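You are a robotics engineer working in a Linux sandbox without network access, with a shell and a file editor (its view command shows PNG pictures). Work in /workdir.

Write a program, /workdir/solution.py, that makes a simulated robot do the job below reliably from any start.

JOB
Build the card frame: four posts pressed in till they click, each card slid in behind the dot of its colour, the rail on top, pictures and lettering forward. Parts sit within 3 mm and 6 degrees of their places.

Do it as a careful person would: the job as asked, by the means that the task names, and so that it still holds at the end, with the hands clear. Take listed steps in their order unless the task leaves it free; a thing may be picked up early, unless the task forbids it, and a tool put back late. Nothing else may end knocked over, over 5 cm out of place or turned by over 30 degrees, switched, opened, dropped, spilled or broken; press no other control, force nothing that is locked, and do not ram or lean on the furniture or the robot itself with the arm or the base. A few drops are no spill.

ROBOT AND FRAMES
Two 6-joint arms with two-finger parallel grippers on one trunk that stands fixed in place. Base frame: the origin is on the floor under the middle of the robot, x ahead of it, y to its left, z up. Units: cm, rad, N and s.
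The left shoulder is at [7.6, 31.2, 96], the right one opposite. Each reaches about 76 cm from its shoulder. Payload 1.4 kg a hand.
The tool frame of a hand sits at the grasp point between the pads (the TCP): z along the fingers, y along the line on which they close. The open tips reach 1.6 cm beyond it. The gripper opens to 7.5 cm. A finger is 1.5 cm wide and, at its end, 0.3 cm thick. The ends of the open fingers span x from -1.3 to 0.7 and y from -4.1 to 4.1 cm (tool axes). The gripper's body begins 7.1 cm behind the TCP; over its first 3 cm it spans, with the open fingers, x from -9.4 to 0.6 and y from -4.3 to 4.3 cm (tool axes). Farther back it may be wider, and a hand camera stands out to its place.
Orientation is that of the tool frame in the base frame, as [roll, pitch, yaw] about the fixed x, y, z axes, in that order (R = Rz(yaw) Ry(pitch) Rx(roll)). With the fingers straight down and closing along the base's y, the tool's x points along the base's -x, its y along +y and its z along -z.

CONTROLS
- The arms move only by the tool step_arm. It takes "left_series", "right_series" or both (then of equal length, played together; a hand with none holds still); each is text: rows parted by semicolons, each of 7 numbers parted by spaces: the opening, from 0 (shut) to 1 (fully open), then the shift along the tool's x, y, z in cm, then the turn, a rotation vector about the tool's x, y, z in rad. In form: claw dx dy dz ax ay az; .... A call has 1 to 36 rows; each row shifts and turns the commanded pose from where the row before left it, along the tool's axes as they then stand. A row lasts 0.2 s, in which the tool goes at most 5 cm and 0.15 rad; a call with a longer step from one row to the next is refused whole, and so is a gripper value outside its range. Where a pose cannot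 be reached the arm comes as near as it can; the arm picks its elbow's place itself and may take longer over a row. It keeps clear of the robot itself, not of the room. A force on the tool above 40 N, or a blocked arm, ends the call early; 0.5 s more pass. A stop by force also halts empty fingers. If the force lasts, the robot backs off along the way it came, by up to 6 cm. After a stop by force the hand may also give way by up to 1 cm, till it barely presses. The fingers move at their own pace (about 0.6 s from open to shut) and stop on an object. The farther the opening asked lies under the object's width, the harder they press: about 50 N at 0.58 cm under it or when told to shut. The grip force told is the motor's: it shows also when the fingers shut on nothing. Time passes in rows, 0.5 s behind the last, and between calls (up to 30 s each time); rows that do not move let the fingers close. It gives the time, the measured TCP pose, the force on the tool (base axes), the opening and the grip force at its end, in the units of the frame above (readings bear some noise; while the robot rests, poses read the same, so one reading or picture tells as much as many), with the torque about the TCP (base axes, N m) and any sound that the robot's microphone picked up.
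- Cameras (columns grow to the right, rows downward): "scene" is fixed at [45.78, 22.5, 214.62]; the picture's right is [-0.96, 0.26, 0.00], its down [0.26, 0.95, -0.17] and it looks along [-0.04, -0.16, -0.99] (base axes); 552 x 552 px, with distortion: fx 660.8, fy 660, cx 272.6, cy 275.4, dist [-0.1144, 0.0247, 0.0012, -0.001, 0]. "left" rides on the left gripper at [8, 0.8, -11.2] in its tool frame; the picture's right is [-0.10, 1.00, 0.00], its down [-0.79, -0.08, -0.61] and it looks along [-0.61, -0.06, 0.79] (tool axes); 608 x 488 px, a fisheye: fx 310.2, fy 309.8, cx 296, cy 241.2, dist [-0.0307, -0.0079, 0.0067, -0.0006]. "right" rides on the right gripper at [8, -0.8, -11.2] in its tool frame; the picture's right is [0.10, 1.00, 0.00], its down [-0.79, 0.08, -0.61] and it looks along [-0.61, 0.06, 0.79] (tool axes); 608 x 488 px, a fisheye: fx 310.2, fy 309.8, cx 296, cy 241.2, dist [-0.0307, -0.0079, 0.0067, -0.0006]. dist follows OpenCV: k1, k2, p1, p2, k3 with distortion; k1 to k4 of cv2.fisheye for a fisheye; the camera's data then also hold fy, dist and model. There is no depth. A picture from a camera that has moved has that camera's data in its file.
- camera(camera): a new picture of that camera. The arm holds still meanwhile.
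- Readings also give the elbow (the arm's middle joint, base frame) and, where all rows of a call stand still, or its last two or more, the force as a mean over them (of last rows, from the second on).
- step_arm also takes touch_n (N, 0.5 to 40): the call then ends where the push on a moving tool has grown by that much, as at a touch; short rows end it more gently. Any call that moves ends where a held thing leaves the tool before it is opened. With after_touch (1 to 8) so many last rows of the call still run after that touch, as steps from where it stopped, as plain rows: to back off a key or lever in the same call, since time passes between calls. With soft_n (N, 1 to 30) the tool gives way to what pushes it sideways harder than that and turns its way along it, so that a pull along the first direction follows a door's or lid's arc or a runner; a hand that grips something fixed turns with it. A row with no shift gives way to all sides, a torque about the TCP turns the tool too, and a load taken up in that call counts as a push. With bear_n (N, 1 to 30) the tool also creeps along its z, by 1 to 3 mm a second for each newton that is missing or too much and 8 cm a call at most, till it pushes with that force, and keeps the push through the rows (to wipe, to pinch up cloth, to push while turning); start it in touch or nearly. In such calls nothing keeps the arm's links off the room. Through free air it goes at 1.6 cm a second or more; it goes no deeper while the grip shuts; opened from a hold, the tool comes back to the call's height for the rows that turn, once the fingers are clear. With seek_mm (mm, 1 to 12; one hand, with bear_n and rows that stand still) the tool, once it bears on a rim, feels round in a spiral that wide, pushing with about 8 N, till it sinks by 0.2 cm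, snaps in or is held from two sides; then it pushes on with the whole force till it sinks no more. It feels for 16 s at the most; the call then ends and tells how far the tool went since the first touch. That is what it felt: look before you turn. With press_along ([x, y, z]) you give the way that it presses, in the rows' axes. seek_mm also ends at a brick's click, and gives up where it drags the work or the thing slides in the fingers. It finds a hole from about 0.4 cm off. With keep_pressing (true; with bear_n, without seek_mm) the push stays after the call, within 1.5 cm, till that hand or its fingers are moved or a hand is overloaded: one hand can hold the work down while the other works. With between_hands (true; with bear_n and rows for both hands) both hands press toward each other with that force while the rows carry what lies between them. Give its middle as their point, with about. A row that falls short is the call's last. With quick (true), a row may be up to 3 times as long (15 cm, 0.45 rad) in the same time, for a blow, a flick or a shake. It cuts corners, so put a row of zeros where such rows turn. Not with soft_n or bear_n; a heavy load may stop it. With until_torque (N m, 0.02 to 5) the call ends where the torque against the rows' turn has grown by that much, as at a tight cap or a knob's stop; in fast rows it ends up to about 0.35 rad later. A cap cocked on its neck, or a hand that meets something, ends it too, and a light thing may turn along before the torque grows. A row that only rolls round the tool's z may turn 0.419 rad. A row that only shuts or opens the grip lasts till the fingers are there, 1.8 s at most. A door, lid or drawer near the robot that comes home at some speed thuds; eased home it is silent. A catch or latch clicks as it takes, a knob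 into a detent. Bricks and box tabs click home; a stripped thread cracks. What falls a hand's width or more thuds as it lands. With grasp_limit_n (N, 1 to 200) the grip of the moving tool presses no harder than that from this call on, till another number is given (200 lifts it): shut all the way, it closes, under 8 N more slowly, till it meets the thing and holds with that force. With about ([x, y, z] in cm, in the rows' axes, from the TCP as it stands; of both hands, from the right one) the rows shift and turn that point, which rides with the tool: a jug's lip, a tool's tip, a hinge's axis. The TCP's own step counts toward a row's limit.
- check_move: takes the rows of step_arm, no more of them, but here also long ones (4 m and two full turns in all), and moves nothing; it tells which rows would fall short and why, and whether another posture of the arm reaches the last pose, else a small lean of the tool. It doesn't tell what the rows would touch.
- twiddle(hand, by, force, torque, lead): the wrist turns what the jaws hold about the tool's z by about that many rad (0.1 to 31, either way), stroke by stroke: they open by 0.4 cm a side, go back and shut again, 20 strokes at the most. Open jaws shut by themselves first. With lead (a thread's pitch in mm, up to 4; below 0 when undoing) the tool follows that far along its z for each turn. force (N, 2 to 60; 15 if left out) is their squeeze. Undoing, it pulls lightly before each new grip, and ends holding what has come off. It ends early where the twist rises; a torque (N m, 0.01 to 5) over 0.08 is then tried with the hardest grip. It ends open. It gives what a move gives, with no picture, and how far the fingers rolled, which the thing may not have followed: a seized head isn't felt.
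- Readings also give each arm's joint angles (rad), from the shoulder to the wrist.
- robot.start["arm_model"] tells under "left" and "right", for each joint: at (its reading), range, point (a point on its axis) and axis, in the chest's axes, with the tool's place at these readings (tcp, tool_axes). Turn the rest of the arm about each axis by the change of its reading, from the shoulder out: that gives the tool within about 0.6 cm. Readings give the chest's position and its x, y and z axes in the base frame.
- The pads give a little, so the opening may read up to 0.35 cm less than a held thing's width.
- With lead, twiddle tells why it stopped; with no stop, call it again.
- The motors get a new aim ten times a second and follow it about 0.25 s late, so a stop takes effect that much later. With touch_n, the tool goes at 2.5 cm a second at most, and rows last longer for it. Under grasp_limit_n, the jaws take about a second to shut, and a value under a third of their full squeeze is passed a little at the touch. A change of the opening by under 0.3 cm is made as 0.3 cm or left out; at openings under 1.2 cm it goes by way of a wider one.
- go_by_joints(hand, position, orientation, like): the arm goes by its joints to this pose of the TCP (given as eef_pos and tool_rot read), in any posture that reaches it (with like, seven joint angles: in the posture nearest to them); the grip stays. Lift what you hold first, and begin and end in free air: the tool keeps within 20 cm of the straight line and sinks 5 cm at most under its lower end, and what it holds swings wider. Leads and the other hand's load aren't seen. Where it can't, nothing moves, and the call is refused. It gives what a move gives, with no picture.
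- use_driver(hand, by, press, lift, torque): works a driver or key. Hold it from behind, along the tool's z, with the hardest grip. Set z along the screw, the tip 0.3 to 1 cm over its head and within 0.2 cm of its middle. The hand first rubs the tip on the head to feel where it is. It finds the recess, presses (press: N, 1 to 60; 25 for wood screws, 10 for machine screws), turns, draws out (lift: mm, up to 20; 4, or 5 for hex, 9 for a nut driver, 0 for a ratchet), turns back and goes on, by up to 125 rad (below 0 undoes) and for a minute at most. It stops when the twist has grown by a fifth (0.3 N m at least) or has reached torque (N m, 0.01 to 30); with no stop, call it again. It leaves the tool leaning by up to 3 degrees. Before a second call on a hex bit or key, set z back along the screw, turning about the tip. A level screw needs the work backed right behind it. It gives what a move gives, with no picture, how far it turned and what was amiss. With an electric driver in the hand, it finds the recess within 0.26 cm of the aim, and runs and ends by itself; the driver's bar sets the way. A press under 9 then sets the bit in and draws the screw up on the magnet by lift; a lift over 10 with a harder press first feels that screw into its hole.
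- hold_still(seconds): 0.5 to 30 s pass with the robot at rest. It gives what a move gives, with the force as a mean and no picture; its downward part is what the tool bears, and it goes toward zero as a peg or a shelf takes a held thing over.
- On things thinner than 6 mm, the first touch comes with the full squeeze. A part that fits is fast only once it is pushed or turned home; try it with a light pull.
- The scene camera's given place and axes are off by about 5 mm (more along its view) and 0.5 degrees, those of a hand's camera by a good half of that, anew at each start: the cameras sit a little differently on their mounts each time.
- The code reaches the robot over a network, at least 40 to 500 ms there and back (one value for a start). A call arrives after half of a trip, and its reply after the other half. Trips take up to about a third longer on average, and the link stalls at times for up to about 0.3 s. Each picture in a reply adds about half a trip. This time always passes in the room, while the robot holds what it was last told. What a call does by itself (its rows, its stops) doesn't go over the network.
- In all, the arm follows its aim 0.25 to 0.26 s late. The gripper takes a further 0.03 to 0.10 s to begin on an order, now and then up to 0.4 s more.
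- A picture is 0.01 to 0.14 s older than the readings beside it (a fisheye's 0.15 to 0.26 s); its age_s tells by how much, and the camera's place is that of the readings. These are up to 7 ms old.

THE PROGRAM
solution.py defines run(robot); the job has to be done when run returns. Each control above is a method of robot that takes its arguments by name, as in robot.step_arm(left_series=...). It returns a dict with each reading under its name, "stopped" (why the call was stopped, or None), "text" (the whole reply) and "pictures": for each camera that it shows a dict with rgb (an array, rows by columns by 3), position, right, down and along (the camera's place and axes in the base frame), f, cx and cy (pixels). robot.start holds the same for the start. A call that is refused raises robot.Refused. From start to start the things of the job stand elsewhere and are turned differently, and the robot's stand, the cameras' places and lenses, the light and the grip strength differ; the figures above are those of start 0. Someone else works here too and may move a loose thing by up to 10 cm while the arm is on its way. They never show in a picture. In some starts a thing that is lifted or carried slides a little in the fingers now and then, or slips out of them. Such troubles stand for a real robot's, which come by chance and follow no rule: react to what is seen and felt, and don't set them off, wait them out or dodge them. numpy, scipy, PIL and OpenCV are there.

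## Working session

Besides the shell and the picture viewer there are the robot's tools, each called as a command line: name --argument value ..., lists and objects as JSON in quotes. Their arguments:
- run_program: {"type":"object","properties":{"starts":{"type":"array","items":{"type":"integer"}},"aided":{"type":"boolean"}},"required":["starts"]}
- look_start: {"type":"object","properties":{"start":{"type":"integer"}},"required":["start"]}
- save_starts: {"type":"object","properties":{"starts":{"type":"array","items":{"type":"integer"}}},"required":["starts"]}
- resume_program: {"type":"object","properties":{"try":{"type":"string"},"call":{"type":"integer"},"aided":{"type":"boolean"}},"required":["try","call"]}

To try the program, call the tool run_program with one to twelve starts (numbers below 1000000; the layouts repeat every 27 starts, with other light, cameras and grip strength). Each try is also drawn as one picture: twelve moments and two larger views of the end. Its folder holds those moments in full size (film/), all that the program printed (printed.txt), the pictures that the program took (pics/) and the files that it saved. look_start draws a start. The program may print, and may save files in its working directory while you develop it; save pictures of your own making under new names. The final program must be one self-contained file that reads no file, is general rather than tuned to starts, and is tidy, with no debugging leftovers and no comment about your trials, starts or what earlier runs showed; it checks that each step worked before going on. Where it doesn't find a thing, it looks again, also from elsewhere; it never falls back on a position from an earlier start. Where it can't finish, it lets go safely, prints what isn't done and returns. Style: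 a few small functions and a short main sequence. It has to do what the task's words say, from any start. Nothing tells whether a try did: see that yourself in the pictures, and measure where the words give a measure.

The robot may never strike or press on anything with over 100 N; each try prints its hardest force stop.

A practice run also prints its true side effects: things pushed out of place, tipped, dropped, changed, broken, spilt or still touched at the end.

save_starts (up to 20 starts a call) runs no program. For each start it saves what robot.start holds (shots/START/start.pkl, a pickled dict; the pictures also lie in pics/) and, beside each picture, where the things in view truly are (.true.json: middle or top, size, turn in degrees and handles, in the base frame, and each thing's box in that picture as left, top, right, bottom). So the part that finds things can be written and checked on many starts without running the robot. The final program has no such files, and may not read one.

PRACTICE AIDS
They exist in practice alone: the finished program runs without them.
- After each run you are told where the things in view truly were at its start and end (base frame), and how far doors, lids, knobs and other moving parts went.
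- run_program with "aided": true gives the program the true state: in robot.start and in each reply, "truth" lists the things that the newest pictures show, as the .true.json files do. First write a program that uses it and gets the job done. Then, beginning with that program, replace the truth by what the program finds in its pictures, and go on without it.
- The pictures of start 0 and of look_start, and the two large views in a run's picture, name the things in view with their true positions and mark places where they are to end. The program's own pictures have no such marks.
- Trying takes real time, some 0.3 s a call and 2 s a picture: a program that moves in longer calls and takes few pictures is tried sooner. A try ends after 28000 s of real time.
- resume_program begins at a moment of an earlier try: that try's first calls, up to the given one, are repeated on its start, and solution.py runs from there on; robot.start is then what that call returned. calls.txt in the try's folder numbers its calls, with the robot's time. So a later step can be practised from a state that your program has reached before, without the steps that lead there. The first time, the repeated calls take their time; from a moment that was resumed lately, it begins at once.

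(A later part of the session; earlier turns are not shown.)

```bash
cd /workdir && wc -l *.py && cat build.py hook.py head.txt && cat geo.py mod.py
```

```text
   124 arm.py
   129 arm0.py
    10 build.py
    28 dd.py
    32 dl.py
    92 dv.py
    22 ex.py
    65 find.py
    48 fit0.py
   120 geo.py
   178 geo0.py
    15 hook.py
   380 job.py
    58 kin.py
    54 mod.py
    32 mod0.py
    16 mont.py
   124 plan.py
     8 plot.py
   172 see.py
  1113 solution.py
    17 t1.py
     9 t10.py
    15 t11.py
    17 t12.py
     7 t13.py
    39 t14.py
    22 t15.py
    29 t16.py
    17 t17.py
     5 t18.py
    43 t19.py
    13 t2.py
    41 t20.py
    10 t21.py
     9 t22.py
    10 t23.py
    41 t24.py
     8 t25.py
    20 t3.py
    14 t4.py
    28 t5.py
    17 t6.py
    10 t7.py
    16 t8.py
    16 t9.py
    17 tab.py
     7 up.py
  3317 total
import re,sys
dev='final' not in sys.argv
out=open('head.txt').read()
for n in ('geo','mod','see','find','kin','arm','plan','job'):
    s=open(n+'.py').read()
    s=re.sub(r'^from (geo|mod|see|find|kin|arm|plan) import \*\n','',s,flags=re.M)
    if not dev: s=''.join(l for l in s.splitlines(True) if not l.rstrip().endswith('# DEV'))
    out+=s.strip('\n')+'\n\n\n'
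if dev: out+=open('hook.py').read()
open('solution.py','w').write(out.rstrip('\n')+'\n')
N_SHOT = [0]
def shot(arm, o, bench, before, wanted):
    import pickle
    N_SHOT[0] += 1
    view, k = o.view, 2
    im = cv2.resize(np.ascontiguousarray(np.asarray(view.data['rgb'])[:, :, :3]), None, fx=k, fy=k, interpolation=cv2.INTER_CUBIC)
    if len(o.point):
        j = (o.weight * np.exp(-o.offset ** 2 / 8)).argmax(1); n = np.arange(len(j))
        for p, d, w in zip((view.pixels(o.point) + .5) * k - .5, o.offset[n, j], o.weight[n, j]):
            cv2.circle(im, (int(p[0] * 16), int(p[1] * 16)), 16, (0, 0, 255) if w < .12 else (0, 255, 0) if abs(d) < .8 else (255, 0, 0), -1, shift=4)
    cv2.imwrite('%03d.jpg' % N_SHOT[0], im[:, :, ::-1])
    pickle.dump(dict(pic=view.data, things=[(t.name, t.world, t.parent.name if t.parent else None) for t in bench.things], cam=view.camera.world,
                     hand=arm and arm.hand.world, q=arm and arm.q, width=arm and arm.width, load=arm and arm.load and bench.things.index(arm.load)), open('%03d.pkl' % N_SHOT[0], 'wb'))
    log('look', N_SHOT[0], arm and arm.side[0], 't%d' % (arm.time if arm else 0), '%.2f %d' % o.agreement(*bench.things),
        *['%s %.2f %d' % (t.name, *o.agreement(t)) for t in (*wanted, *([arm.load] if arm and arm.load else []))], *(['jump', twist(before, arm.hand.world)] if arm else []))
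"""Build the card frame."""
import collections
import itertools

import cv2
import numpy as np
from scipy.spatial import ConvexHull
from scipy.spatial.transform import Rotation

def log(*a): print(*a, file=open('log.txt', 'a'), flush=True)  # DEV
np.set_printoptions(precision=2, suppress=True, linewidth=200)  # DEV
# ---------------------------------------------------------------- poses (cm, degrees)


def pose(at=(0, 0, 0), turn=(0, 0, 0)):
    """A 4x4 pose from a position and a rotation vector; many of them from arrays of these."""
    at, turn = np.broadcast_arrays(at, np.radians(turn))
    m = np.zeros(at.shape[:-1] + (4, 4))
    m[..., :3, :3] = Rotation.from_rotvec(turn.reshape(-1, 3).copy()).as_matrix().reshape(at.shape + (3,))
    m[..., :3, 3], m[..., 3, 3] = at, 1
    return m


def vector(m):
    """Position and rotation vector of a pose, in one array."""
    return np.r_[m[:3, 3], Rotation.from_matrix(m[:3, :3]).as_rotvec(degrees=True)]


def moved(m, points):
    """The points as one pose, or each of many poses, places them."""
    shift = m[:3, 3] if m.ndim == 2 else m[..., None, :3, 3]
    return np.asarray(points, float) @ np.swapaxes(m[..., :3, :3], -1, -2) + shift


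def unit(v):
    return v / (norm(v)[..., None] + 1e-12)


def norm(v):
    return np.linalg.norm(v, axis=-1)


def dot(a, b):
    return (a * b).sum(-1)


inverse = np.linalg.inv

# ---------------------------------------------------------------- shapes

DARK, WOOD, RED, GREEN, BLUE, BRASS, PAINT, GREY, HOLE, ANY = range(10)


class Solid:
    """A convex piece: its face planes, and points on its edges with the normals of the faces that meet there."""

    def __init__(self, corners, stuff, edged=True, rounding=0.0):
        self.corners, self.stuff, self.rounding = np.array(corners, float), stuff, rounding
        self.planes = np.unique(ConvexHull(self.corners).equations.round(5) + 0.0, axis=0)
        on = abs(self.corners @ self.planes[:, :3].T + self.planes[:, 3]) < 1e-3
        edges = []
        for i, j in itertools.combinations(range(len(self.planes)) if edged else (), 2):
            ends = self.corners[on[:, i] & on[:, j]]
            if len(ends) == 2:
                count = int(7 * norm(ends[1] - ends[0]) ** 0.6)
                edges += [[p, self.planes[i, :3], self.planes[j, :3]] for p in np.linspace(*ends, count + 2)[1:-1]]
        self.edges = np.array(edges).reshape(-1, 3, 3)


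def box(x, y, z, stuff, **options):
    return Solid(list(itertools.product(*[s if np.ndim(s) else (-s, s) for s in (x, y, z)])), stuff, **options)


class Mark:
    """A flat mark that faces up: points on its rim, each with the face's normal and the way out of the mark."""

    def __init__(self, at, size, stuff):
        self.at, self.stuff, self.rounding = np.array(at, float), stuff, 0.0
        if np.ndim(size):
            ways = [(np.array(w), np.array(w)[[1, 0, 2]]) for w in ((1, 0, 0), (-1, 0, 0), (0, 1, 0), (0, -1, 0))]
            rim = [((out + s * along) * (*size, 0), out) for out, along in ways for s in (-0.5, 0, 0.5)]
        else:
            ways = [np.array([np.cos(a), np.sin(a), 0]) for a in np.arange(20) * np.pi / 10]
            rim = [(size * out, out) for out in ways]
        self.edges = np.array([[self.at + p, (0, 0, 1), out] for p, out in rim], float)


class Thing:
    """A rigid thing in a tree of things. `slack` tells how far its pose may be off, along and about its own axes."""

    def __init__(self, name, parent, local, slack, solids=(), marks=()):
        self.name, self.parent, self.local = name, parent, local
        self.slack, self.solids, self.marks = slack, list(solids), list(marks)
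        corners = np.vstack([s.corners for s in solids] or [np.zeros(3)])
        self.low, self.high = corners.min(0), corners.max(0)

    @property
    def world(self):
        return self.local if self.parent is None else self.parent.world @ self.local

    @world.setter
    def world(self, m):
        self.local = m if self.parent is None else inverse(self.parent.world) @ m

    def line(self):
        """This thing and all that carry it."""
        return [self] + (self.parent.line() if self.parent else [])

    def attach(self, parent, slack):
        world = self.world
        self.parent, self.slack = parent, slack
        self.world = world

    def skin(self):
        """Points all over the box that holds the thing."""
        grid = np.array(list(itertools.product(*[np.linspace(a, b, int((b - a) / 1.6) + 2) for a, b in zip(self.low, self.high)])))
        return grid[((grid == self.low) | (grid == self.high)).any(1)]

    def distance(self, points):
        """At least how far these points lie outside that box."""
        return (abs(moved(inverse(self.world), points) - (self.low + self.high) / 2) - (self.high - self.low) / 2).max(-1)
from geo import *

TABLE = 75.0
SOCKETS, BAYS = (-12.6, -4.2, 4.2, 12.6), (-8.4, 0.0, 8.4)
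POST_SEATS = [(x, y, 2.2) for y in (-5, 5) for x in (-2.8, 2.8)]
CARD_SEATS = [(1.2, -6, 1.0), (-1.2, 0, 1.0), (1.2, 6, 1.0)]
DECK, POST_HEIGHT, TENON, PIN, CARD_HEIGHT = 2.2, 10.4, 1.1, 1.2, 10.2

NOWHERE = pose((0, 0, 1000))
FIXED = (0, 0, 0, 0, 0, 0)
ON_TABLE = (0.2, 0.2, 0, 0, 0, 0.7)
SEATED = (0.02, 0.02, 0.02, 0.3, 0.3, 0.5)


def make_base():
    marks = [Mark((x, -2.2, DECK + 0.03), 0.8, PAINT) for x in BAYS] + [Mark((x, 0, DECK), (0.43, 0.62), HOLE) for x in SOCKETS]
    return Thing("base", None, NOWHERE, ON_TABLE, [box(15, 3.5, (0, DECK), DARK, rounding=0.17)], marks)


def make_rail():
    marks = [Mark((x, 0, 1.7), 0.3, HOLE) for x in SOCKETS]
    return Thing("rail", None, NOWHERE, ON_TABLE, [box(15, 1.2, (0, 1.7), DARK, rounding=0.05)], marks)


def make_post(holder, seat):
    section = [(0.42, 0), (1, 0), (1, POST_HEIGHT), (0.68, POST_HEIGHT), (0.42, POST_HEIGHT - 0.8)]
    cheeks = [Solid([(x, side * y, z) for x in (-0.85, 0.85) for y, z in section], WOOD) for side in (-1, 1)]
    pin = box(0.25, 0.25, (POST_HEIGHT, POST_HEIGHT + PIN), BRASS, edged=False)
    rest = [box(0.4, 0.42, (0, POST_HEIGHT), WOOD, edged=False), box(0.35, 0.45, (-TENON, 0), WOOD, edged=False), pin]
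    return Thing("post", holder, pose(seat), SEATED, cheeks + rest)


def make_card(holder, seat):
    return Thing("card", holder, pose(seat), SEATED, [box(3.7, 0.35, (0, CARD_HEIGHT), PAINT, rounding=0.06)])


def make_holder(name, plate, seats, collar):
    """A plate (half length, half width, height) with a collar of that measure round each seat."""
    collars = [box((x - collar[0], x + collar[0]), (y - collar[1], y + collar[1]), (plate[2], collar[2]), WOOD)
               for x, y, _ in seats]
    return Thing(name, None, NOWHERE, ON_TABLE, [box(*plate[:2], (0, plate[2]), WOOD, rounding=0.1)] + collars)


def make_finger(hand, side):
    tip = [(x, y, 1.6) for x in (0.65, -0.35) for y in (0, 0.3)]
    knee = [(x, y, -1.1) for x in (0.65, -2.8) for y in (0, 0.75)]
    root = [(x, y, -6.2) for x in (0.65, -8) for y in (0.45, 3)]
    return Thing("finger", hand, np.eye(4), FIXED, [Solid(np.array(tip + knee) * (1, side, 1), GREY),
                                                    Solid(np.array(knee + root) * (1, side, 1), GREY, edged=False)])


def make_hand():
    body = [box((-9.4, 0.7), 4.3, (-8, -6.2), GREY, edged=False), box((-9.4, 1), 5.5, (-14, -8), GREY, edged=False)]
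    return Thing("hand", None, np.eye(4), (0.6, 0.6, 0.6, 2, 2, 2), body)
```

```bash
cd /workdir && cat see.py find.py kin.py
```

```text
from mod import *

# ---------------------------------------------------------------- pictures

HUES = {DARK: (-35, 13, 0.1), WOOD: (-62, 12, 0.1), RED: (-5, 14, 0.3), GREEN: (-138, 28, 0.15),
        BLUE: (120, 28, 0.15), BRASS: (-70, 14, 0.4)}    # hue, its spread, least saturation


def camera_pose(picture):
    m = pose(picture["position"])
    m[:3, :3] = Rotation.from_matrix(np.array([picture[k] for k in ("right", "down", "along")]).T).as_matrix()
    return m


class View:
    """A picture, balanced so that the bare table is grey, with the thing that stands for its camera."""

    def __init__(self, picture, camera):
        self.data, self.camera, self.f = picture, camera, picture["f"]
        self.rgb = np.asarray(picture["rgb"])[:, :, :3].astype(np.float32)
        spots = moved(inverse(camera.world), np.mgrid[36:60, -45:45, TABLE:TABLE + 1].reshape(3, -1).T)
        seen = self.read(spots[None, self.shows(spots)])[0] if self.shows(spots).sum() > 100 else self.rgb.reshape(-1, 3)
        seen = seen[seen.max(1) < 250]
        self.rgb /= np.median(seen[seen[:, 2] >= np.percentile(seen[:, 2], 60)], axis=0)

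    def pixels(self, points):
        x, y, z = np.moveaxis(points, -1, 0)
        k = self.data["dist"]
        if self.data["model"] == "fisheye":
            r = np.hypot(x, y) + 1e-9
            t = np.minimum(np.arctan2(r, z), 1.3)
            s = t * np.polyval([k[3], k[2], k[1], k[0], 1], t * t) / r
            u, v = x * s, y * s
        else:
            x, y = x / z, y / z
            r2 = np.minimum(x * x + y * y, 1)
            s = np.polyval([k[4], k[1], k[0], 1], r2)
            u = x * s + 2 * k[2] * x * y + k[3] * (r2 + 2 * x * x)
            v = y * s + 2 * k[3] * x * y + k[2] * (r2 + 2 * y * y)
        return np.stack([self.f * u + self.data["cx"], self.data["fy"] * v + self.data["cy"]], -1)

    def shows(self, points):
        uv = self.pixels(points)
        inside = (uv > 5).all(-1) & (uv < np.array(self.rgb.shape[1::-1]) - 6).all(-1)
        return inside & (unit(points)[..., 2] > 0.55)

    def read(self, points):
        """The colours at a grid of points (rows x columns x 3, in the camera's frame)."""
        return cv2.remap(self.rgb, self.pixels(points).astype(np.float32), None, cv2.INTER_CUBIC,
                         borderMode=cv2.BORDER_REPLICATE)


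def likeness(colours):
    """How well each colour fits each kind of stuff, from 0 to 1; the stuff is the last axis."""
    r, g, b = np.moveaxis(np.log(np.maximum(colours, 0) + 0.03), -1, 0)
    hue, saturation = np.degrees(np.arctan2(b - g, r - g)), np.hypot(b - g, r - g)
    out = [np.exp(-0.5 * (((hue - h + 180) % 360 - 180) / spread) ** 2) * np.clip(saturation / least - 0.7, 0, 1)
           for h, spread, least in HUES.values()]
    grey = np.clip(-2 * g - 0.8, 0, 1) * np.clip(2 - 5 * saturation, 0, 1)
    return np.stack(out + [np.max(out[RED:BLUE + 1], 0), grey, np.clip(-2 * g - 1.6, 0, 1), 0 * g], -1)


def cast(solids, rays):
    """Distance to, and index of, the first of these (solid, pose) that each ray from the origin meets."""
    depth, first = np.full(len(rays), np.inf), np.full(len(rays), -1)
    for i, (solid, m) in enumerate(solids):
        normals = solid.planes[:, :3] @ m[:3, :3].T
        slope = normals @ rays.T + 1e-12
        t = (normals @ m[:3, 3] - solid.planes[:, 3])[:, None] / slope
        near = np.where(slope < 0, t, 0).max(0)
        hit = (near < np.where(slope > 0, t, np.inf).min(0)) & (near < depth)
        depth[hit], first[hit] = near[hit], i
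    return depth, first


class Outline:
    """The edges of the things as a view should show them, and where it does show edges like them."""

    def __init__(self, view, things, reach, only=None):
        eye = inverse(view.camera.world)
        rows, solids = [np.zeros((0, 13))], []
        for n, thing in enumerate(things):
            m = eye @ thing.world
            solids += [(s, m) for s in thing.solids]
            for piece in thing.solids + thing.marks if only is None or only in thing.line() else ():
                p, a, b = moved(m, piece.edges[:, 0]), *np.moveaxis(piece.edges[:, 1:] @ m[:3, :3].T, 1, 0)
                ray, along, mark = unit(p), unit(np.cross(a, b)), isinstance(piece, Mark)
                keep = dot(a, ray) < -0.3 if mark else np.minimum(dot(a, ray), dot(b, ray)) < 0
                out = unit(np.cross(along, ray))
                out *= np.sign(dot(out, b if mark else a + b))[:, None]
                keep &= abs(dot(along, ray)) < 0.97
                inset = piece.rounding * np.maximum(dot(a + b, out) - 1, 0)
                sharp = 2 * mark + (dot(a, b) < 0.5) * (not mark)
                rows.append(np.c_[p, out, piece.edges[:, 0], np.tile([n, piece.stuff], (len(p), 1)), sharp, inset][keep])
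        rows = np.vstack(rows)
        rows = rows[view.shows(rows[:, :3])]
        rows = rows[cast(solids, unit(rows[:, :3]))[0] > norm(rows[:, :3]) - 0.08]
        ray, out, far, stuff = unit(rows[:, :3]), rows[:, 3:6], norm(rows[:, :3]), rows[:, 10].astype(int)
        stuffs = np.array([s.stuff for s, _ in solids] + [ANY])
        inner = stuffs[cast(solids, unit(ray - 2 / view.f * out))[1]]
        beyond, outer = cast(solids, unit(ray + 2 / view.f * out))
        outer, mark = stuffs[outer], rows[:, 11] == 2
        keep = (beyond > far - 0.7) & (mark | (inner == stuff)) & ((outer != stuff) | (rows[:, 11] == 1))
        self.point, self.out, self.local = (rows[:, :3] - out * rows[:, 12:])[keep], out[keep], rows[keep, 6:9]
        self.thing, self.stuff, self.behind = rows[keep, 9].astype(int), stuff[keep], outer[keep]
        self.things, self.view = things, view
        self.offset, self.weight = self.search(reach) if keep.any() else np.zeros((2, 0, 3))

    def search(self, reach):
        """For each edge point the three likeliest edges across it: their offsets (pixels) and weights."""
        s = np.arange(-reach - 2.5, reach + 2.6, 0.5)
        ray, n = unit(self.point), np.arange(len(self.point))[:, None]
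        across = ray[:, None] + s[:, None] * self.out[:, None] / self.view.f
        colours = sum(self.view.read(across + k * np.cross(ray, self.out)[:, None] / self.view.f) for k in (-1, 0, 1)) / 3
        slope = norm(colours[:, 4:] - colours[:, :-4])[:, 2:-2]
        before, at, after = slope[:, :-2], slope[:, 1:-1], slope[:, 2:]
        inside, outside = colours[:, 1:-9], colours[:, 9:-1]
        contrast = np.clip(at / (norm(inside) + norm(outside) + 0.2) * 16 - 0.2, 0, 1)
        weight = contrast * ((at > before) & (at >= after))
        best = np.argsort(-weight, axis=1)[:, :min(8, reach)]
        before, at, after, weight = before[n, best], at[n, best], after[n, best], weight[n, best]
        own, other = likeness(inside[n, best]), likeness(outside[n, best])
        stuff, behind, k = self.stuff[:, None], self.behind[:, None], np.arange(best.shape[1])
        fits = np.where(behind == ANY, 1 - 0.9 * other[n, k, stuff], 0.2 + 0.8 * np.sqrt(other[n, k, behind]))
        weight = weight * (0.03 + np.sqrt(own[n, k, stuff])) * np.where(behind == stuff, 0.4, 1) * fits
        offset = s[5:-5][best] + 0.25 * (after - before) / np.maximum(2 * at - before - after, 1e-9)
        best = np.argsort(-weight, axis=1)[:, :3]
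        return offset[n, best], weight[n, best]

    def slopes(self, node):
        """How many pixels each edge point moves across its edge as the node shifts or turns."""
        m = inverse(self.view.camera.world) @ node.world
        out = self.out * (self.view.f / norm(self.point))[:, None]
        share = np.array([node in t.line() for t in self.things], float)[self.thing] - (node in self.view.camera.line())
        return share[:, None] * np.c_[out @ m[:3, :3], np.radians(np.cross(self.point - m[:3, 3], out) @ m[:3, :3])]

    def agreement(self, *things):
        """Which share of these things' silhouettes the picture bears out, and of how many points."""
        mine = np.isin(self.thing, [self.things.index(t) for t in things]) & (self.stuff != self.behind)
        found = (np.minimum(2.5 * self.weight, 1) * np.exp(-self.offset ** 2 / 3))[mine].max(1, initial=0)
        return found.sum() / max(len(found), 1), len(found)


def solve(slopes, offset, weight, prior, start, blurs):
    """Move from start to the parameters (in units of their slack) that best lay the edges on the picture's."""
    x = start
    for blur in blurs:
        pull = weight * np.exp(-0.5 * ((offset - (slopes @ x)[:, None]) / blur) ** 2)
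        total = pull.sum(1) + 0.15
        pull = pull / total[:, None] / (4 * blur ** 2)
        x = np.linalg.solve(slopes.T @ (slopes * pull.sum(1)[:, None]) + np.eye(len(x)),
                            slopes.T @ (pull * offset).sum(1) - prior)
    return np.log(total).sum() / 4 - 0.5 * ((x + prior) ** 2).sum(), x


def fit(views, things, free, reaches, starts=1, only=None):
    """Adjust the poses of the free things, each within its slack, till the model's edges lie on the pictures'."""
    first, slack = [t.local for t in free], np.concatenate([t.slack for t in free])
    chance = np.random.default_rng(0)
    for reach in reaches:
        lines = [Outline(view, things, reach, only) for view in views]
        slopes = np.vstack([np.hstack([o.slopes(t) for t in free]) for o in lines]) * slack
        offset, weight = np.vstack([o.offset for o in lines]), np.vstack([o.weight for o in lines])
        prior = np.concatenate([vector(inverse(m) @ t.local) for m, t in zip(first, free)])
        prior = np.divide(prior, slack, out=0 * prior, where=slack > 0)
        finest = max(reach / 10, 0.6)
        tries = [(0 * prior, np.geomspace(blur, finest, 10)) for blur in (reach / 2, finest)]
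        tries += [(chance.normal(size=len(prior)), np.geomspace(reach / 4, finest, 8)) for _ in range(starts - 1)]
        x = max((solve(slopes, offset, weight, prior, *t) for t in tries), key=lambda result: result[0])[1]
        for thing, step in zip(free, (x * slack).reshape(-1, 6)):
            thing.local = thing.local @ pose(step[:3], step[3:])
        starts = 1
from see import *

# ---------------------------------------------------------------- finding things

CELL = 0.25
GRID = np.moveaxis(np.mgrid[18:76:CELL, -72:72:CELL], 0, -1)


def family(thing, things):
    return [t for t in things if thing in t.line()]


def from_above(view, height):
    """The view's colours on a level plane over the table, as a map; black where it does not show."""
    points = moved(inverse(view.camera.world), np.dstack([GRID, np.full(GRID.shape[:2], TABLE + height)]))
    return view.read(points) * view.shows(points)[..., None]


def blobs(view, half, height, stuff, count):
    """Where rectangles of this stuff and half size lie at that height: the likeliest poses on the table."""
    colours = from_above(view, height)
    share = (likeness(colours)[..., stuff] * np.clip(4 - 4 * colours[..., 1] / (0.7 if stuff == DARK else 1.3), 0, 1))
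    span = int((norm(half) + 1) / CELL)
    cells, scores = np.moveaxis(np.mgrid[-span:span + 1, -span:span + 1], 0, -1) * CELL, []
    for yaw in range(0, 180, 4):
        outside = (abs(cells @ pose(turn=(0, 0, yaw))[:2, :2]) - half).max(-1)
        inner, ring = outside < 0, (outside > 0.25) & (outside < 1.25)
        scores.append(cv2.filter2D(np.sqrt(share), -1, inner / inner.sum() - ring / ring.sum()))
    score, yaws, found = np.max(scores, 0), 4 * np.argmax(scores, 0), []
    for _ in range(count):
        best = np.unravel_index(score.argmax(), score.shape)
        found.append(pose((*GRID[best], TABLE), (0, 0, yaws[best])))
        score[norm(GRID - GRID[best]) < 4] = -1
    return found


def agreement(view, things, *members):
    """How well the view bears out these things, from 0 to 1; less where little of them shows."""
    share, count = Outline(view, things, 3).agreement(*members)
    return share * min(count / 50, 1)


def find(view, thing, things):
    """Search the view for a thing that stands on the table; if it is there, put its model there."""
    plate, members, slack = thing.solids[0], family(thing, things), thing.slack
    others, results = [t for t in things if t not in members], [(0.68, thing.world)]
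    thing.slack = (0.5, 0.5, 0, 0, 0, 2)
    for spot in blobs(view, thing.high[:2], plate.corners[:, 2].max(), plate.stuff, 4):
        for turn in (0, 180):
            thing.world = spot @ pose(turn=(0, 0, turn))
            fit([view], things, [thing], (6, 3), starts=4, only=thing)
            if all(t.distance(moved(thing.world, (0, 0, 0.5))) > 0 for t in others):
                results.append((agreement(view, things, *members), thing.world))
    log("find", thing.name, np.array([r[0] for r in results]))  # DEV
    best = int(np.argmax([score for score, _ in results]))
    thing.slack, thing.world = slack, results[best][1]
    return best > 0


def colours(view, things, thing, xs, ys, zs):
    """The colours at those points of a grid on the thing which the view shows unhidden."""
    eye = inverse(view.camera.world)
    points = moved(eye @ thing.world, list(itertools.product(xs, ys, zs)))
    depth = cast([(s, eye @ t.world) for t in things for s in t.solids], unit(points))[0]
    return list(view.read(points[None])[0][view.shows(points) & (depth > norm(points) - 0.1)])
from geo import *

# ---------------------------------------------------------------- kinematics

LINKS = [((0, 0, 0), 2), ((2, 0, 0), 1), ((0, 0, 26.4), 1), ((24.5, 0, 6), 1), ((0, 0, -7.4), 0), ((0, 0, 0), 2)]
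FLANGE = pose((-4.4, 0, -16.63), (0, 180, 0))
LOWEST, HIGHEST = np.array([-100, -88, -66, -178, -88, -118]), np.array([100, 118, 85, -2, 88, 118])
STIFFNESS = np.array([140, 140, 140, 17.5, 17.5, 17.5])     # N cm per degree
FRICTION = np.array([0.22, 0.8, 0.5, 0.35, 0.3, 0.25])      # degrees by which a joint trails its order


def forward(shoulder, q):
    """The tool's pose and the Jacobian for one or many sets of six joint angles."""
    m, points, axes = pose(shoulder), [], []
    for (offset, axis), angle in zip(LINKS, np.moveaxis(q, -1, 0)):
        m = m @ pose(offset, np.multiply.outer(angle, np.eye(3)[axis]))
        points.append(m[..., :3, 3])
        axes.append(m[..., :3, axis])
    m = m @ FLANGE
    return m, np.moveaxis(np.concatenate([np.radians(np.cross(axes, m[..., :3, 3] - points)), axes], -1), 0, -1)


def joints(shoulder, m):
    """Joint angles for one or many tool poses, and the room left to the arm's limits (about degrees)."""
    x, y, z, at = np.moveaxis(m[..., :3, :], -1, 0)
    wrist = at - 4.4 * x - 16.63 * z - shoulder
    radial = unit(wrist * (1, 1, 0))
    across = np.cross((0, 0, 1), radial)
    pitch = np.arctan2(-dot(z, radial), -z[..., 2])
    r, h = dot(wrist, radial) - 2 + 7.4 * np.sin(pitch), wrist[..., 2] + 7.4 * np.cos(pitch)
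    span, upper, lower = np.hypot(r, h), 26.4, np.hypot(24.5, 6)
    q2 = np.arctan2(r, h) - np.arccos(np.clip((upper ** 2 + span ** 2 - lower ** 2) / (2 * upper * span), -1, 1))
    q3 = np.arccos(np.clip((span ** 2 - upper ** 2 - lower ** 2) / (2 * upper * lower), -1, 1)) - np.arctan2(24.5, 6)
    q = np.degrees(np.stack([np.arctan2(wrist[..., 1], wrist[..., 0]), q2, q3, pitch - q2 - q3,
                             np.arcsin(np.clip(dot(z, across), -1, 1)),
                             np.arctan2(-dot(x, across), dot(y, across))], -1))
    room = np.minimum(np.delete(q - LOWEST, 2, -1).min(-1), (HIGHEST - q).min(-1))
    return q, np.minimum(room, 4 * (upper + lower - span))


def twist(a, b):
    """The shift and turn, in the base frame's axes, that lead from pose a to pose b."""
    return np.r_[b[:3, 3] - a[:3, 3], vector(b @ inverse(a))[3:]]


def twisted(m, t):
    out = pose(turn=t[3:]) @ m
    out[:3, 3] = m[:3, 3] + t[:3]
    return out


def raised(m, height):
    return pose(np.multiply.outer(height, (0, 0, 1))) @ m


def tool(at, yaw=0, tilt=0):
    """Fingers down, turned by yaw, then tilted; a positive tilt lowers the camera's side."""
    return pose(at, (0, 0, yaw)) @ pose(turn=(0, 180 - tilt, 0))
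```

```bash
cd /workdir && cat arm.py plan.py
```

```text
from kin import *
from see import *

# ---------------------------------------------------------------- arms


class Setback(Exception):
    """A step did not go as planned."""


def covariance(a, b):
    """How alike the readings' errors are in two sets of sightings (their ages, joint angles and Jacobians)."""
    apart = ((a[1][:, None] - b[1]) ** 2).sum(-1)[:, None, :, None]
    near, recent = np.exp(-apart / 5000), np.exp(-abs(a[0][:, None] - b[0])[:, None, :, None] / 2 - apart / 500)
    in_joints = np.einsum("aik,bjk->aibj", a[2], b[2]) * (2 + 0.3 * near + 0.04 * recent)
    in_room = np.diag([0.5, 0.5, 0.1, 0.1, 0.1, 0.2])[:, None] * (1 + 0.1 * near + 0.02 * recent)
    return (in_joints + in_room).reshape(6 * len(a[0]), -1)


class Arm:
    """One arm. Its `hand` is where the tool truly is: the readings, corrected by what its camera has shown."""

    def __init__(self, robot, side):
        self.robot, self.side, self.outward = robot, side, 1 if side == "left" else -1
        self.shoulder = np.add(robot.start["chest position"], (6, 30 * self.outward, 0))
        self.hand, self.load, self.clicked, self.sightings = make_hand(), None, False, []
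        self.fingers = [make_finger(self.hand, side) for side in (-1, 1)]
        self.note(robot.start)
        self.order, self.opening, self.sag = self.q.copy(), self.width, np.zeros(6)
        picture = robot.start["pictures"][side]
        self.camera = Thing("camera", self.hand, inverse(self.hand.world) @ camera_pose(picture), (0.3,) * 6)
        fit([View(picture, self.camera)], [self.hand] + self.fingers, [self.camera], (12, 4, 3))

    def note(self, reply):
        m = pose(reply[self.side + "_eef_pos"])
        m[:3, :3] = Rotation.from_euler("xyz", reply[self.side + "_tool_rot"]).as_matrix()
        self.q, self.width = joints(self.shoulder, m)[0], reply[self.side + "_grip_width"]
        self.clicked |= "snap" in reply["text"]
        self.force = np.array(reply[self.side + "_ft_force"])  # DEV
        extra = [l for l in reply["text"].splitlines() if not l.startswith(("time_s", "left_", "right_", "chest", "left joints", "right joints"))]  # DEV
        self.time = reply["time_s"]  # DEV
        if extra and self.sightings: log("TEXT", extra)  # DEV
        self.hand.world = twisted(m, self.error(self.q))
        for finger, side in zip(self.fingers, (-1, 1)):
            finger.local = pose((0, side * self.width / 2, 0))

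    def view(self):
        return View(self.robot.camera(camera=self.side)["pictures"][self.side], self.camera)

    def error(self, q):
        """How far the tool truly lies from where it is read, regressed on the sightings."""
        if not self.sightings:
            return np.zeros(6)
        return covariance((np.zeros(1), q[None], forward(self.shoulder, q[None])[1]), self.known) @ self.weights

    def learn(self):
        """Take the hand's present pose, as fitted to a picture, for a sighting."""
        self.sightings = [(self.q, twist(forward(self.shoulder, self.q)[0], self.hand.world))] + self.sightings[:50]
        qs, errors = map(np.array, zip(*self.sightings))
        self.known = (np.arange(len(qs)), qs, forward(self.shoulder, qs)[1])
        self.weights = np.linalg.solve(covariance(self.known, self.known) + 1e-5 * np.eye(errors.size), errors.ravel())

    def aim(self, goal):
        """The joint readings at which the tool will truly be at the goal."""
        q = joints(self.shoulder, goal)[0]
        for _ in range(3):
            q = joints(self.shoulder, twisted(goal, -self.error(q)))[0]
        return q

    def drive(self, orders, speed=4.0, **options):
        """Run through these joint orders, at most `speed` cm a row."""
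        path = [self.order]
        for order in np.clip(orders, LOWEST, HIGHEST):
            steps = forward(self.shoulder, np.linspace(path[-1], order, 4))[1] @ (order - path[-1])
            size = (norm(steps.reshape(-1, 2, 3)) / (speed, min(7, 3 * speed))).max()
            path += list(np.linspace(path[-1], order, int(size) + 2)[1:])
        poses = forward(self.shoulder, np.array(path))[0]
        steps = [vector(m) for m in inverse(poses[:-1]) @ poses[1:]]
        rows = [" ".join(f"{v:.5f}" for v in (self.opening / 7.5, *s[:3], *np.radians(s[3:]))) for s in steps]
        for i in range(0, len(rows), 36):
            reply = self.robot.step_arm(**{self.side + "_series": ";".join(rows[i:i + 36])}, **options)
            self.note(reply)
            if reply["stopped"] or "out of reach" in reply["text"]:
                self.order = self.q.copy()
                raise Setback(f"the {self.side} arm was stopped ({reply['stopped'] or 'out of reach'})")
        self.order = path[-1]

    def follow(self, qs, speed, **options):
        """Lead the joints through these readings, ordering them ahead by their sag and friction."""
        lag, orders = self.order - self.q - self.sag, []
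        for a, b in zip([self.q] + qs, qs):
            lag = np.clip(lag + 4 * (b - a), -FRICTION, FRICTION)
            orders.append(b + self.sag + lag)
        self.drive(orders, speed, **options)

    def move(self, goal, speed=2.0, **options):
        """Go to the goal in a straight line."""
        start, way = self.hand.world, twist(self.hand.world, goal)
        count = int(norm(way[:3]) / 1.5 + norm(way[3:]) / 10) + 1
        self.follow([self.aim(twisted(start, way * s)) for s in np.linspace(0, 1, count + 1)[1:]], speed, **options)

    def hover(self, goal, gain):
        """Back off and come down to the goal, so that each joint trails its order alike every time; learn the rest."""
        q = self.aim(goal)
        down = self.aim(raised(goal, -1)) - q
        lag = np.where(abs(down) > 0.1, np.sign(down), 1) * FRICTION
        order, back = q + self.sag + lag, 3.3 * lag + 0.5 * down
        self.drive([order - s * back for s in (1, 1, 0.75, 0.5, 0.25, 0.1, 0)])
        self.sag += gain * np.clip(q - self.q, -1.5, 1.5)

    def sink(self, depth):
        """Go on down from a hover."""
        self.drive([self.order + self.aim(raised(self.hand.world, -depth)) - self.q], 0.3)

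    def grip(self, width):
        self.opening = width
        self.drive([self.order] * 2)

    def press(self, q, force, point):
        """Order the joints beyond q, so that `point` (in the tool's frame) pushes down with this force."""
        m, jacobian = forward(self.shoulder, q)
        push = np.array([0, 0, -force])
        wrench = np.r_[np.degrees(push), np.cross(m[:3, :3] @ point, push)]
        self.drive([q + self.sag + jacobian.T @ wrench / STIFFNESS], 1.0)
from arm import *
from find import *

# ---------------------------------------------------------------- planning

FINGER = np.array([(x, y, z) for xs, y, z in (((0.65, -0.35), 0.3, 1.6), ((0.65, -1.6), 0.5, 0.2),
                                              ((0.65, -1.1, -2.9), 0.75, -1.2), ((0.65, -2.5, -5.6), 1.7, -3.5),
                                              ((0.65, -3, -6, -9.4), 2.5, -5.2)) for x in xs])
BODY = np.hstack([np.mgrid[-9.4:1:6j, -4.6:4.6:6j, -7:-6].reshape(3, -1),
                  np.mgrid[-9.4:1:5j, -5.5:5.5:5j, -14:-9:2j].reshape(3, -1),
                  np.mgrid[4:9.5:4j, -2.3:2.3:4j, -12.5:-9.5:2j].reshape(3, -1)]).T


def clearance(poses, points, things):
    """For each pose, how far these points of it stay from the table and the things."""
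    at = moved(poses, points)
    return np.min([at[..., 2] - TABLE] + [t.distance(at) for t in things], 0).min(-1)


def fingers(shut, opened):
    """Points on the fingers: on their inner faces when shut, and on their outer faces when opened."""
    one = np.vstack([FINGER * (1, 0, 1) + (0, shut / 2, 0), FINGER + (0, opened / 2, 0)])
    return np.vstack([one, one * (1, -1, 1)])


def route(arm, goal, things):
    """Joint angles that lead the hand and its load to the goal, over the things."""
    points = [BODY, fingers(*sorted((arm.opening, arm.width)))] + ([moved(arm.load.local, arm.load.skin())] if arm.load else [])
    points, things = np.vstack(points), [t for t in things if t is not arm.load]
    ends, best = np.array([arm.hand.world, goal]), (np.inf, None)
    inward = unit((arm.shoulder - ends[:, :3, 3]) * (1, 1, 0))
    for up, pull in itertools.product((0, 4, 8, 12, 16, 20), (0, 5, 10, 16)):
        rise = np.maximum(ends[:, 2, 3].min() + up - ends[:, 2, 3], 0)[:, None] * (0, 0, 1)
        for early in (0.0, 0.5, 1.0) if pull and up else (1.0,):
            first, second = pose(early * rise) @ ends, pose(rise + pull * inward) @ ends
            poses = np.array([ends[0], first[0], second[0], second[1], first[1], ends[1]])
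            qs, room = joints(arm.shoulder, poses)
            price = up + pull + 20 * max(4 - room[1:-1].min(), 0)
            if price < best[0]:
                path = forward(arm.shoulder, np.vstack([np.linspace(a, b, int(abs(b - a).max() / 2.5) + 2) for a, b in zip(qs, qs[1:])]))[0]
                gaps = clearance(path, points, things)
                wanted = np.minimum(2, (gaps[[0, -1]] + 0.25 * norm(path[:, None, :3, 3] - ends[:, :3, 3])).min(1) - 0.1)
                best = min(best, (price + 60 * max((wanted - gaps).max(), 0), poses), key=lambda b: b[0])
    return [arm.aim(b) for a, b in zip(best[1], best[1][1:]) if not np.allclose(a, b)] or [arm.aim(goal)]


class Grips:
    """How a kind of part is handled: the tool's poses in its frame with their prices, the heights over its seat
    at which it has rims to pass, and the forces that push it home."""

    def __init__(self, width, top, rims, forces, yaws, spots):
        rows = [(yaw, x, z, price, tilt) for yaw in yaws for x, z, price, tilts in spots for tilt in tilts]
        self.poses = np.array([pose(turn=(0, 0, yaw)) @ tool((-x, 0, z), 0, tilt) for yaw, x, z, _, tilt in rows])
        self.price = np.array([price + (tilt - 15) ** 2 / 40 for *_, price, tilt in rows])
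        self.width, self.opening, self.above = width, width + 2.3, top + 2.3 - self.poses[:, 2, 3]
        self.rims, self.forces = rims, forces


POST_GRIPS = Grips(1.7, POST_HEIGHT, [TENON], (12, 18, 24, 30, 35), (0, 90, 180, 270), [(0.2, 8, 0, range(-20, 66, 5))])
HANDLE_GRIPS = Grips(1.7, POST_HEIGHT, [0], (), (0, 90, 180, 270),
                     [(0.2, 4.5, 0, range(20, 61, 10)), (0.2, 8, 15, range(-10, 61, 10))])
CARD_GRIPS = Grips(0.7, CARD_HEIGHT, [POST_HEIGHT + PIN, POST_HEIGHT], (3, 7), (0, 180),
                   [(0.3, 8.2, 0, range(-10, 26, 5)), (0.1, 9.2, 8, range(-15, 31, 5))])
RAIL_GRIPS = Grips(2.4, 1.7, [PIN], (5, 12, 20), (0, 180), [(x, 2.0, x * x / 2, range(-15, 41, 5)) for x in range(-8, 9, 2)])
STAY = np.eye(4)[None]
Way = collections.namedtuple("Way", "price arm part goal grasp above")


def strain(arm, stands, grips, lift, things):
    """What it costs the arm to hold a part at each of its stands, and lifted over them, by each grasp."""
    poses = stands[:, None] @ grips.poses
    room = np.minimum(joints(arm.shoulder, poses)[1], joints(arm.shoulder, raised(poses, lift))[1])
    gap = np.minimum(clearance(poses[0], BODY, things), clearance(poses[0], fingers(grips.width, grips.opening), things) + 0.7)
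    return 15 * np.maximum(7 - room, 0) + 0.3 * np.maximum(20 - room, 0) + 100 * np.maximum(0.9 - gap, 0)


def prices(arms, parts, goals, grips, things, before=STAY, after=STAY):
    """What it costs to bring a part to a goal, by shift, arm, part, goal and grasp.

    `before` holds shifts that the parts may get first, `after` such shifts of the goals."""
    rest, lift = [t for t in things if t not in parts], np.maximum(grips.above, grips.rims[0] + 1)
    picks = [[strain(a, before @ p.world, grips, grips.above, [t for t in things if t is not p]) for p in parts] for a in arms]
    places = [[strain(a, after @ goal, grips, lift, rest) for goal in goals] for a in arms]
    return np.moveaxis(np.array(picks)[:, :, None] + np.array(places)[:, None] + grips.price, 3, 0)


def cheapest(arms, parts, goals, grips, things, after=STAY):
    table = prices(arms, parts, goals, grips, things, after=after)[-1]
    a, p, g, n = np.unravel_index(table.argmin(), table.shape)
    return Way(table.min(), arms[a], parts[p], g, grips.poses[n], grips.above[n])


def least(table):
    """For each shift the price of its best way, levelling off where that is out of the question anyway."""
    return 300 * np.log1p(table.reshape(len(table), -1).min(1) / 300)


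def steps_of(xs, ys, turns):
    """Steps on the table (x, y and a turn about the thing's middle), the first being none."""
    return np.array([(0, 0, 0)] + list(itertools.product(xs, ys, turns)), float)


def sliding(thing, steps):
    middle = thing.world[:3, 3]
    return pose(middle + steps * (1, 1, 0), steps * (0, 0, 1)) @ pose(-middle)


def footprint(thing):
    skin = thing.skin()
    return moved(thing.world, skin[skin[:, 2] == thing.low[2]]) * (1, 1, 0) + (0, 0, TABLE + 0.1)


def gaps(thing, moves, others):
    """How far the thing stays from the others after each of these moves."""
    points = moved(moves, footprint(thing))
    return np.min([t.distance(points) for t in others] + [np.full(points.shape[:2], 9)], 0).min(1)


def passable(thing, steps, others, nearest):
    """Which of the steps slide the thing past the others, no nearer the robot than told and not further back."""
    xs = moved(sliding(thing, steps), footprint(thing))[..., 0]
    along = [gaps(thing, sliding(thing, s * steps), others) for s in (0.25, 0.5, 0.75, 1)]
    free = np.all([gap >= min(gap[0] + s, 1.5) for gap, s in zip(along, (0, 0.3, 0.6, 1))], 0)
    return free & (xs.min(1) >= nearest) & (xs.max(1) <= xs[0].max() + 0.5) | ~steps.any(1)
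```

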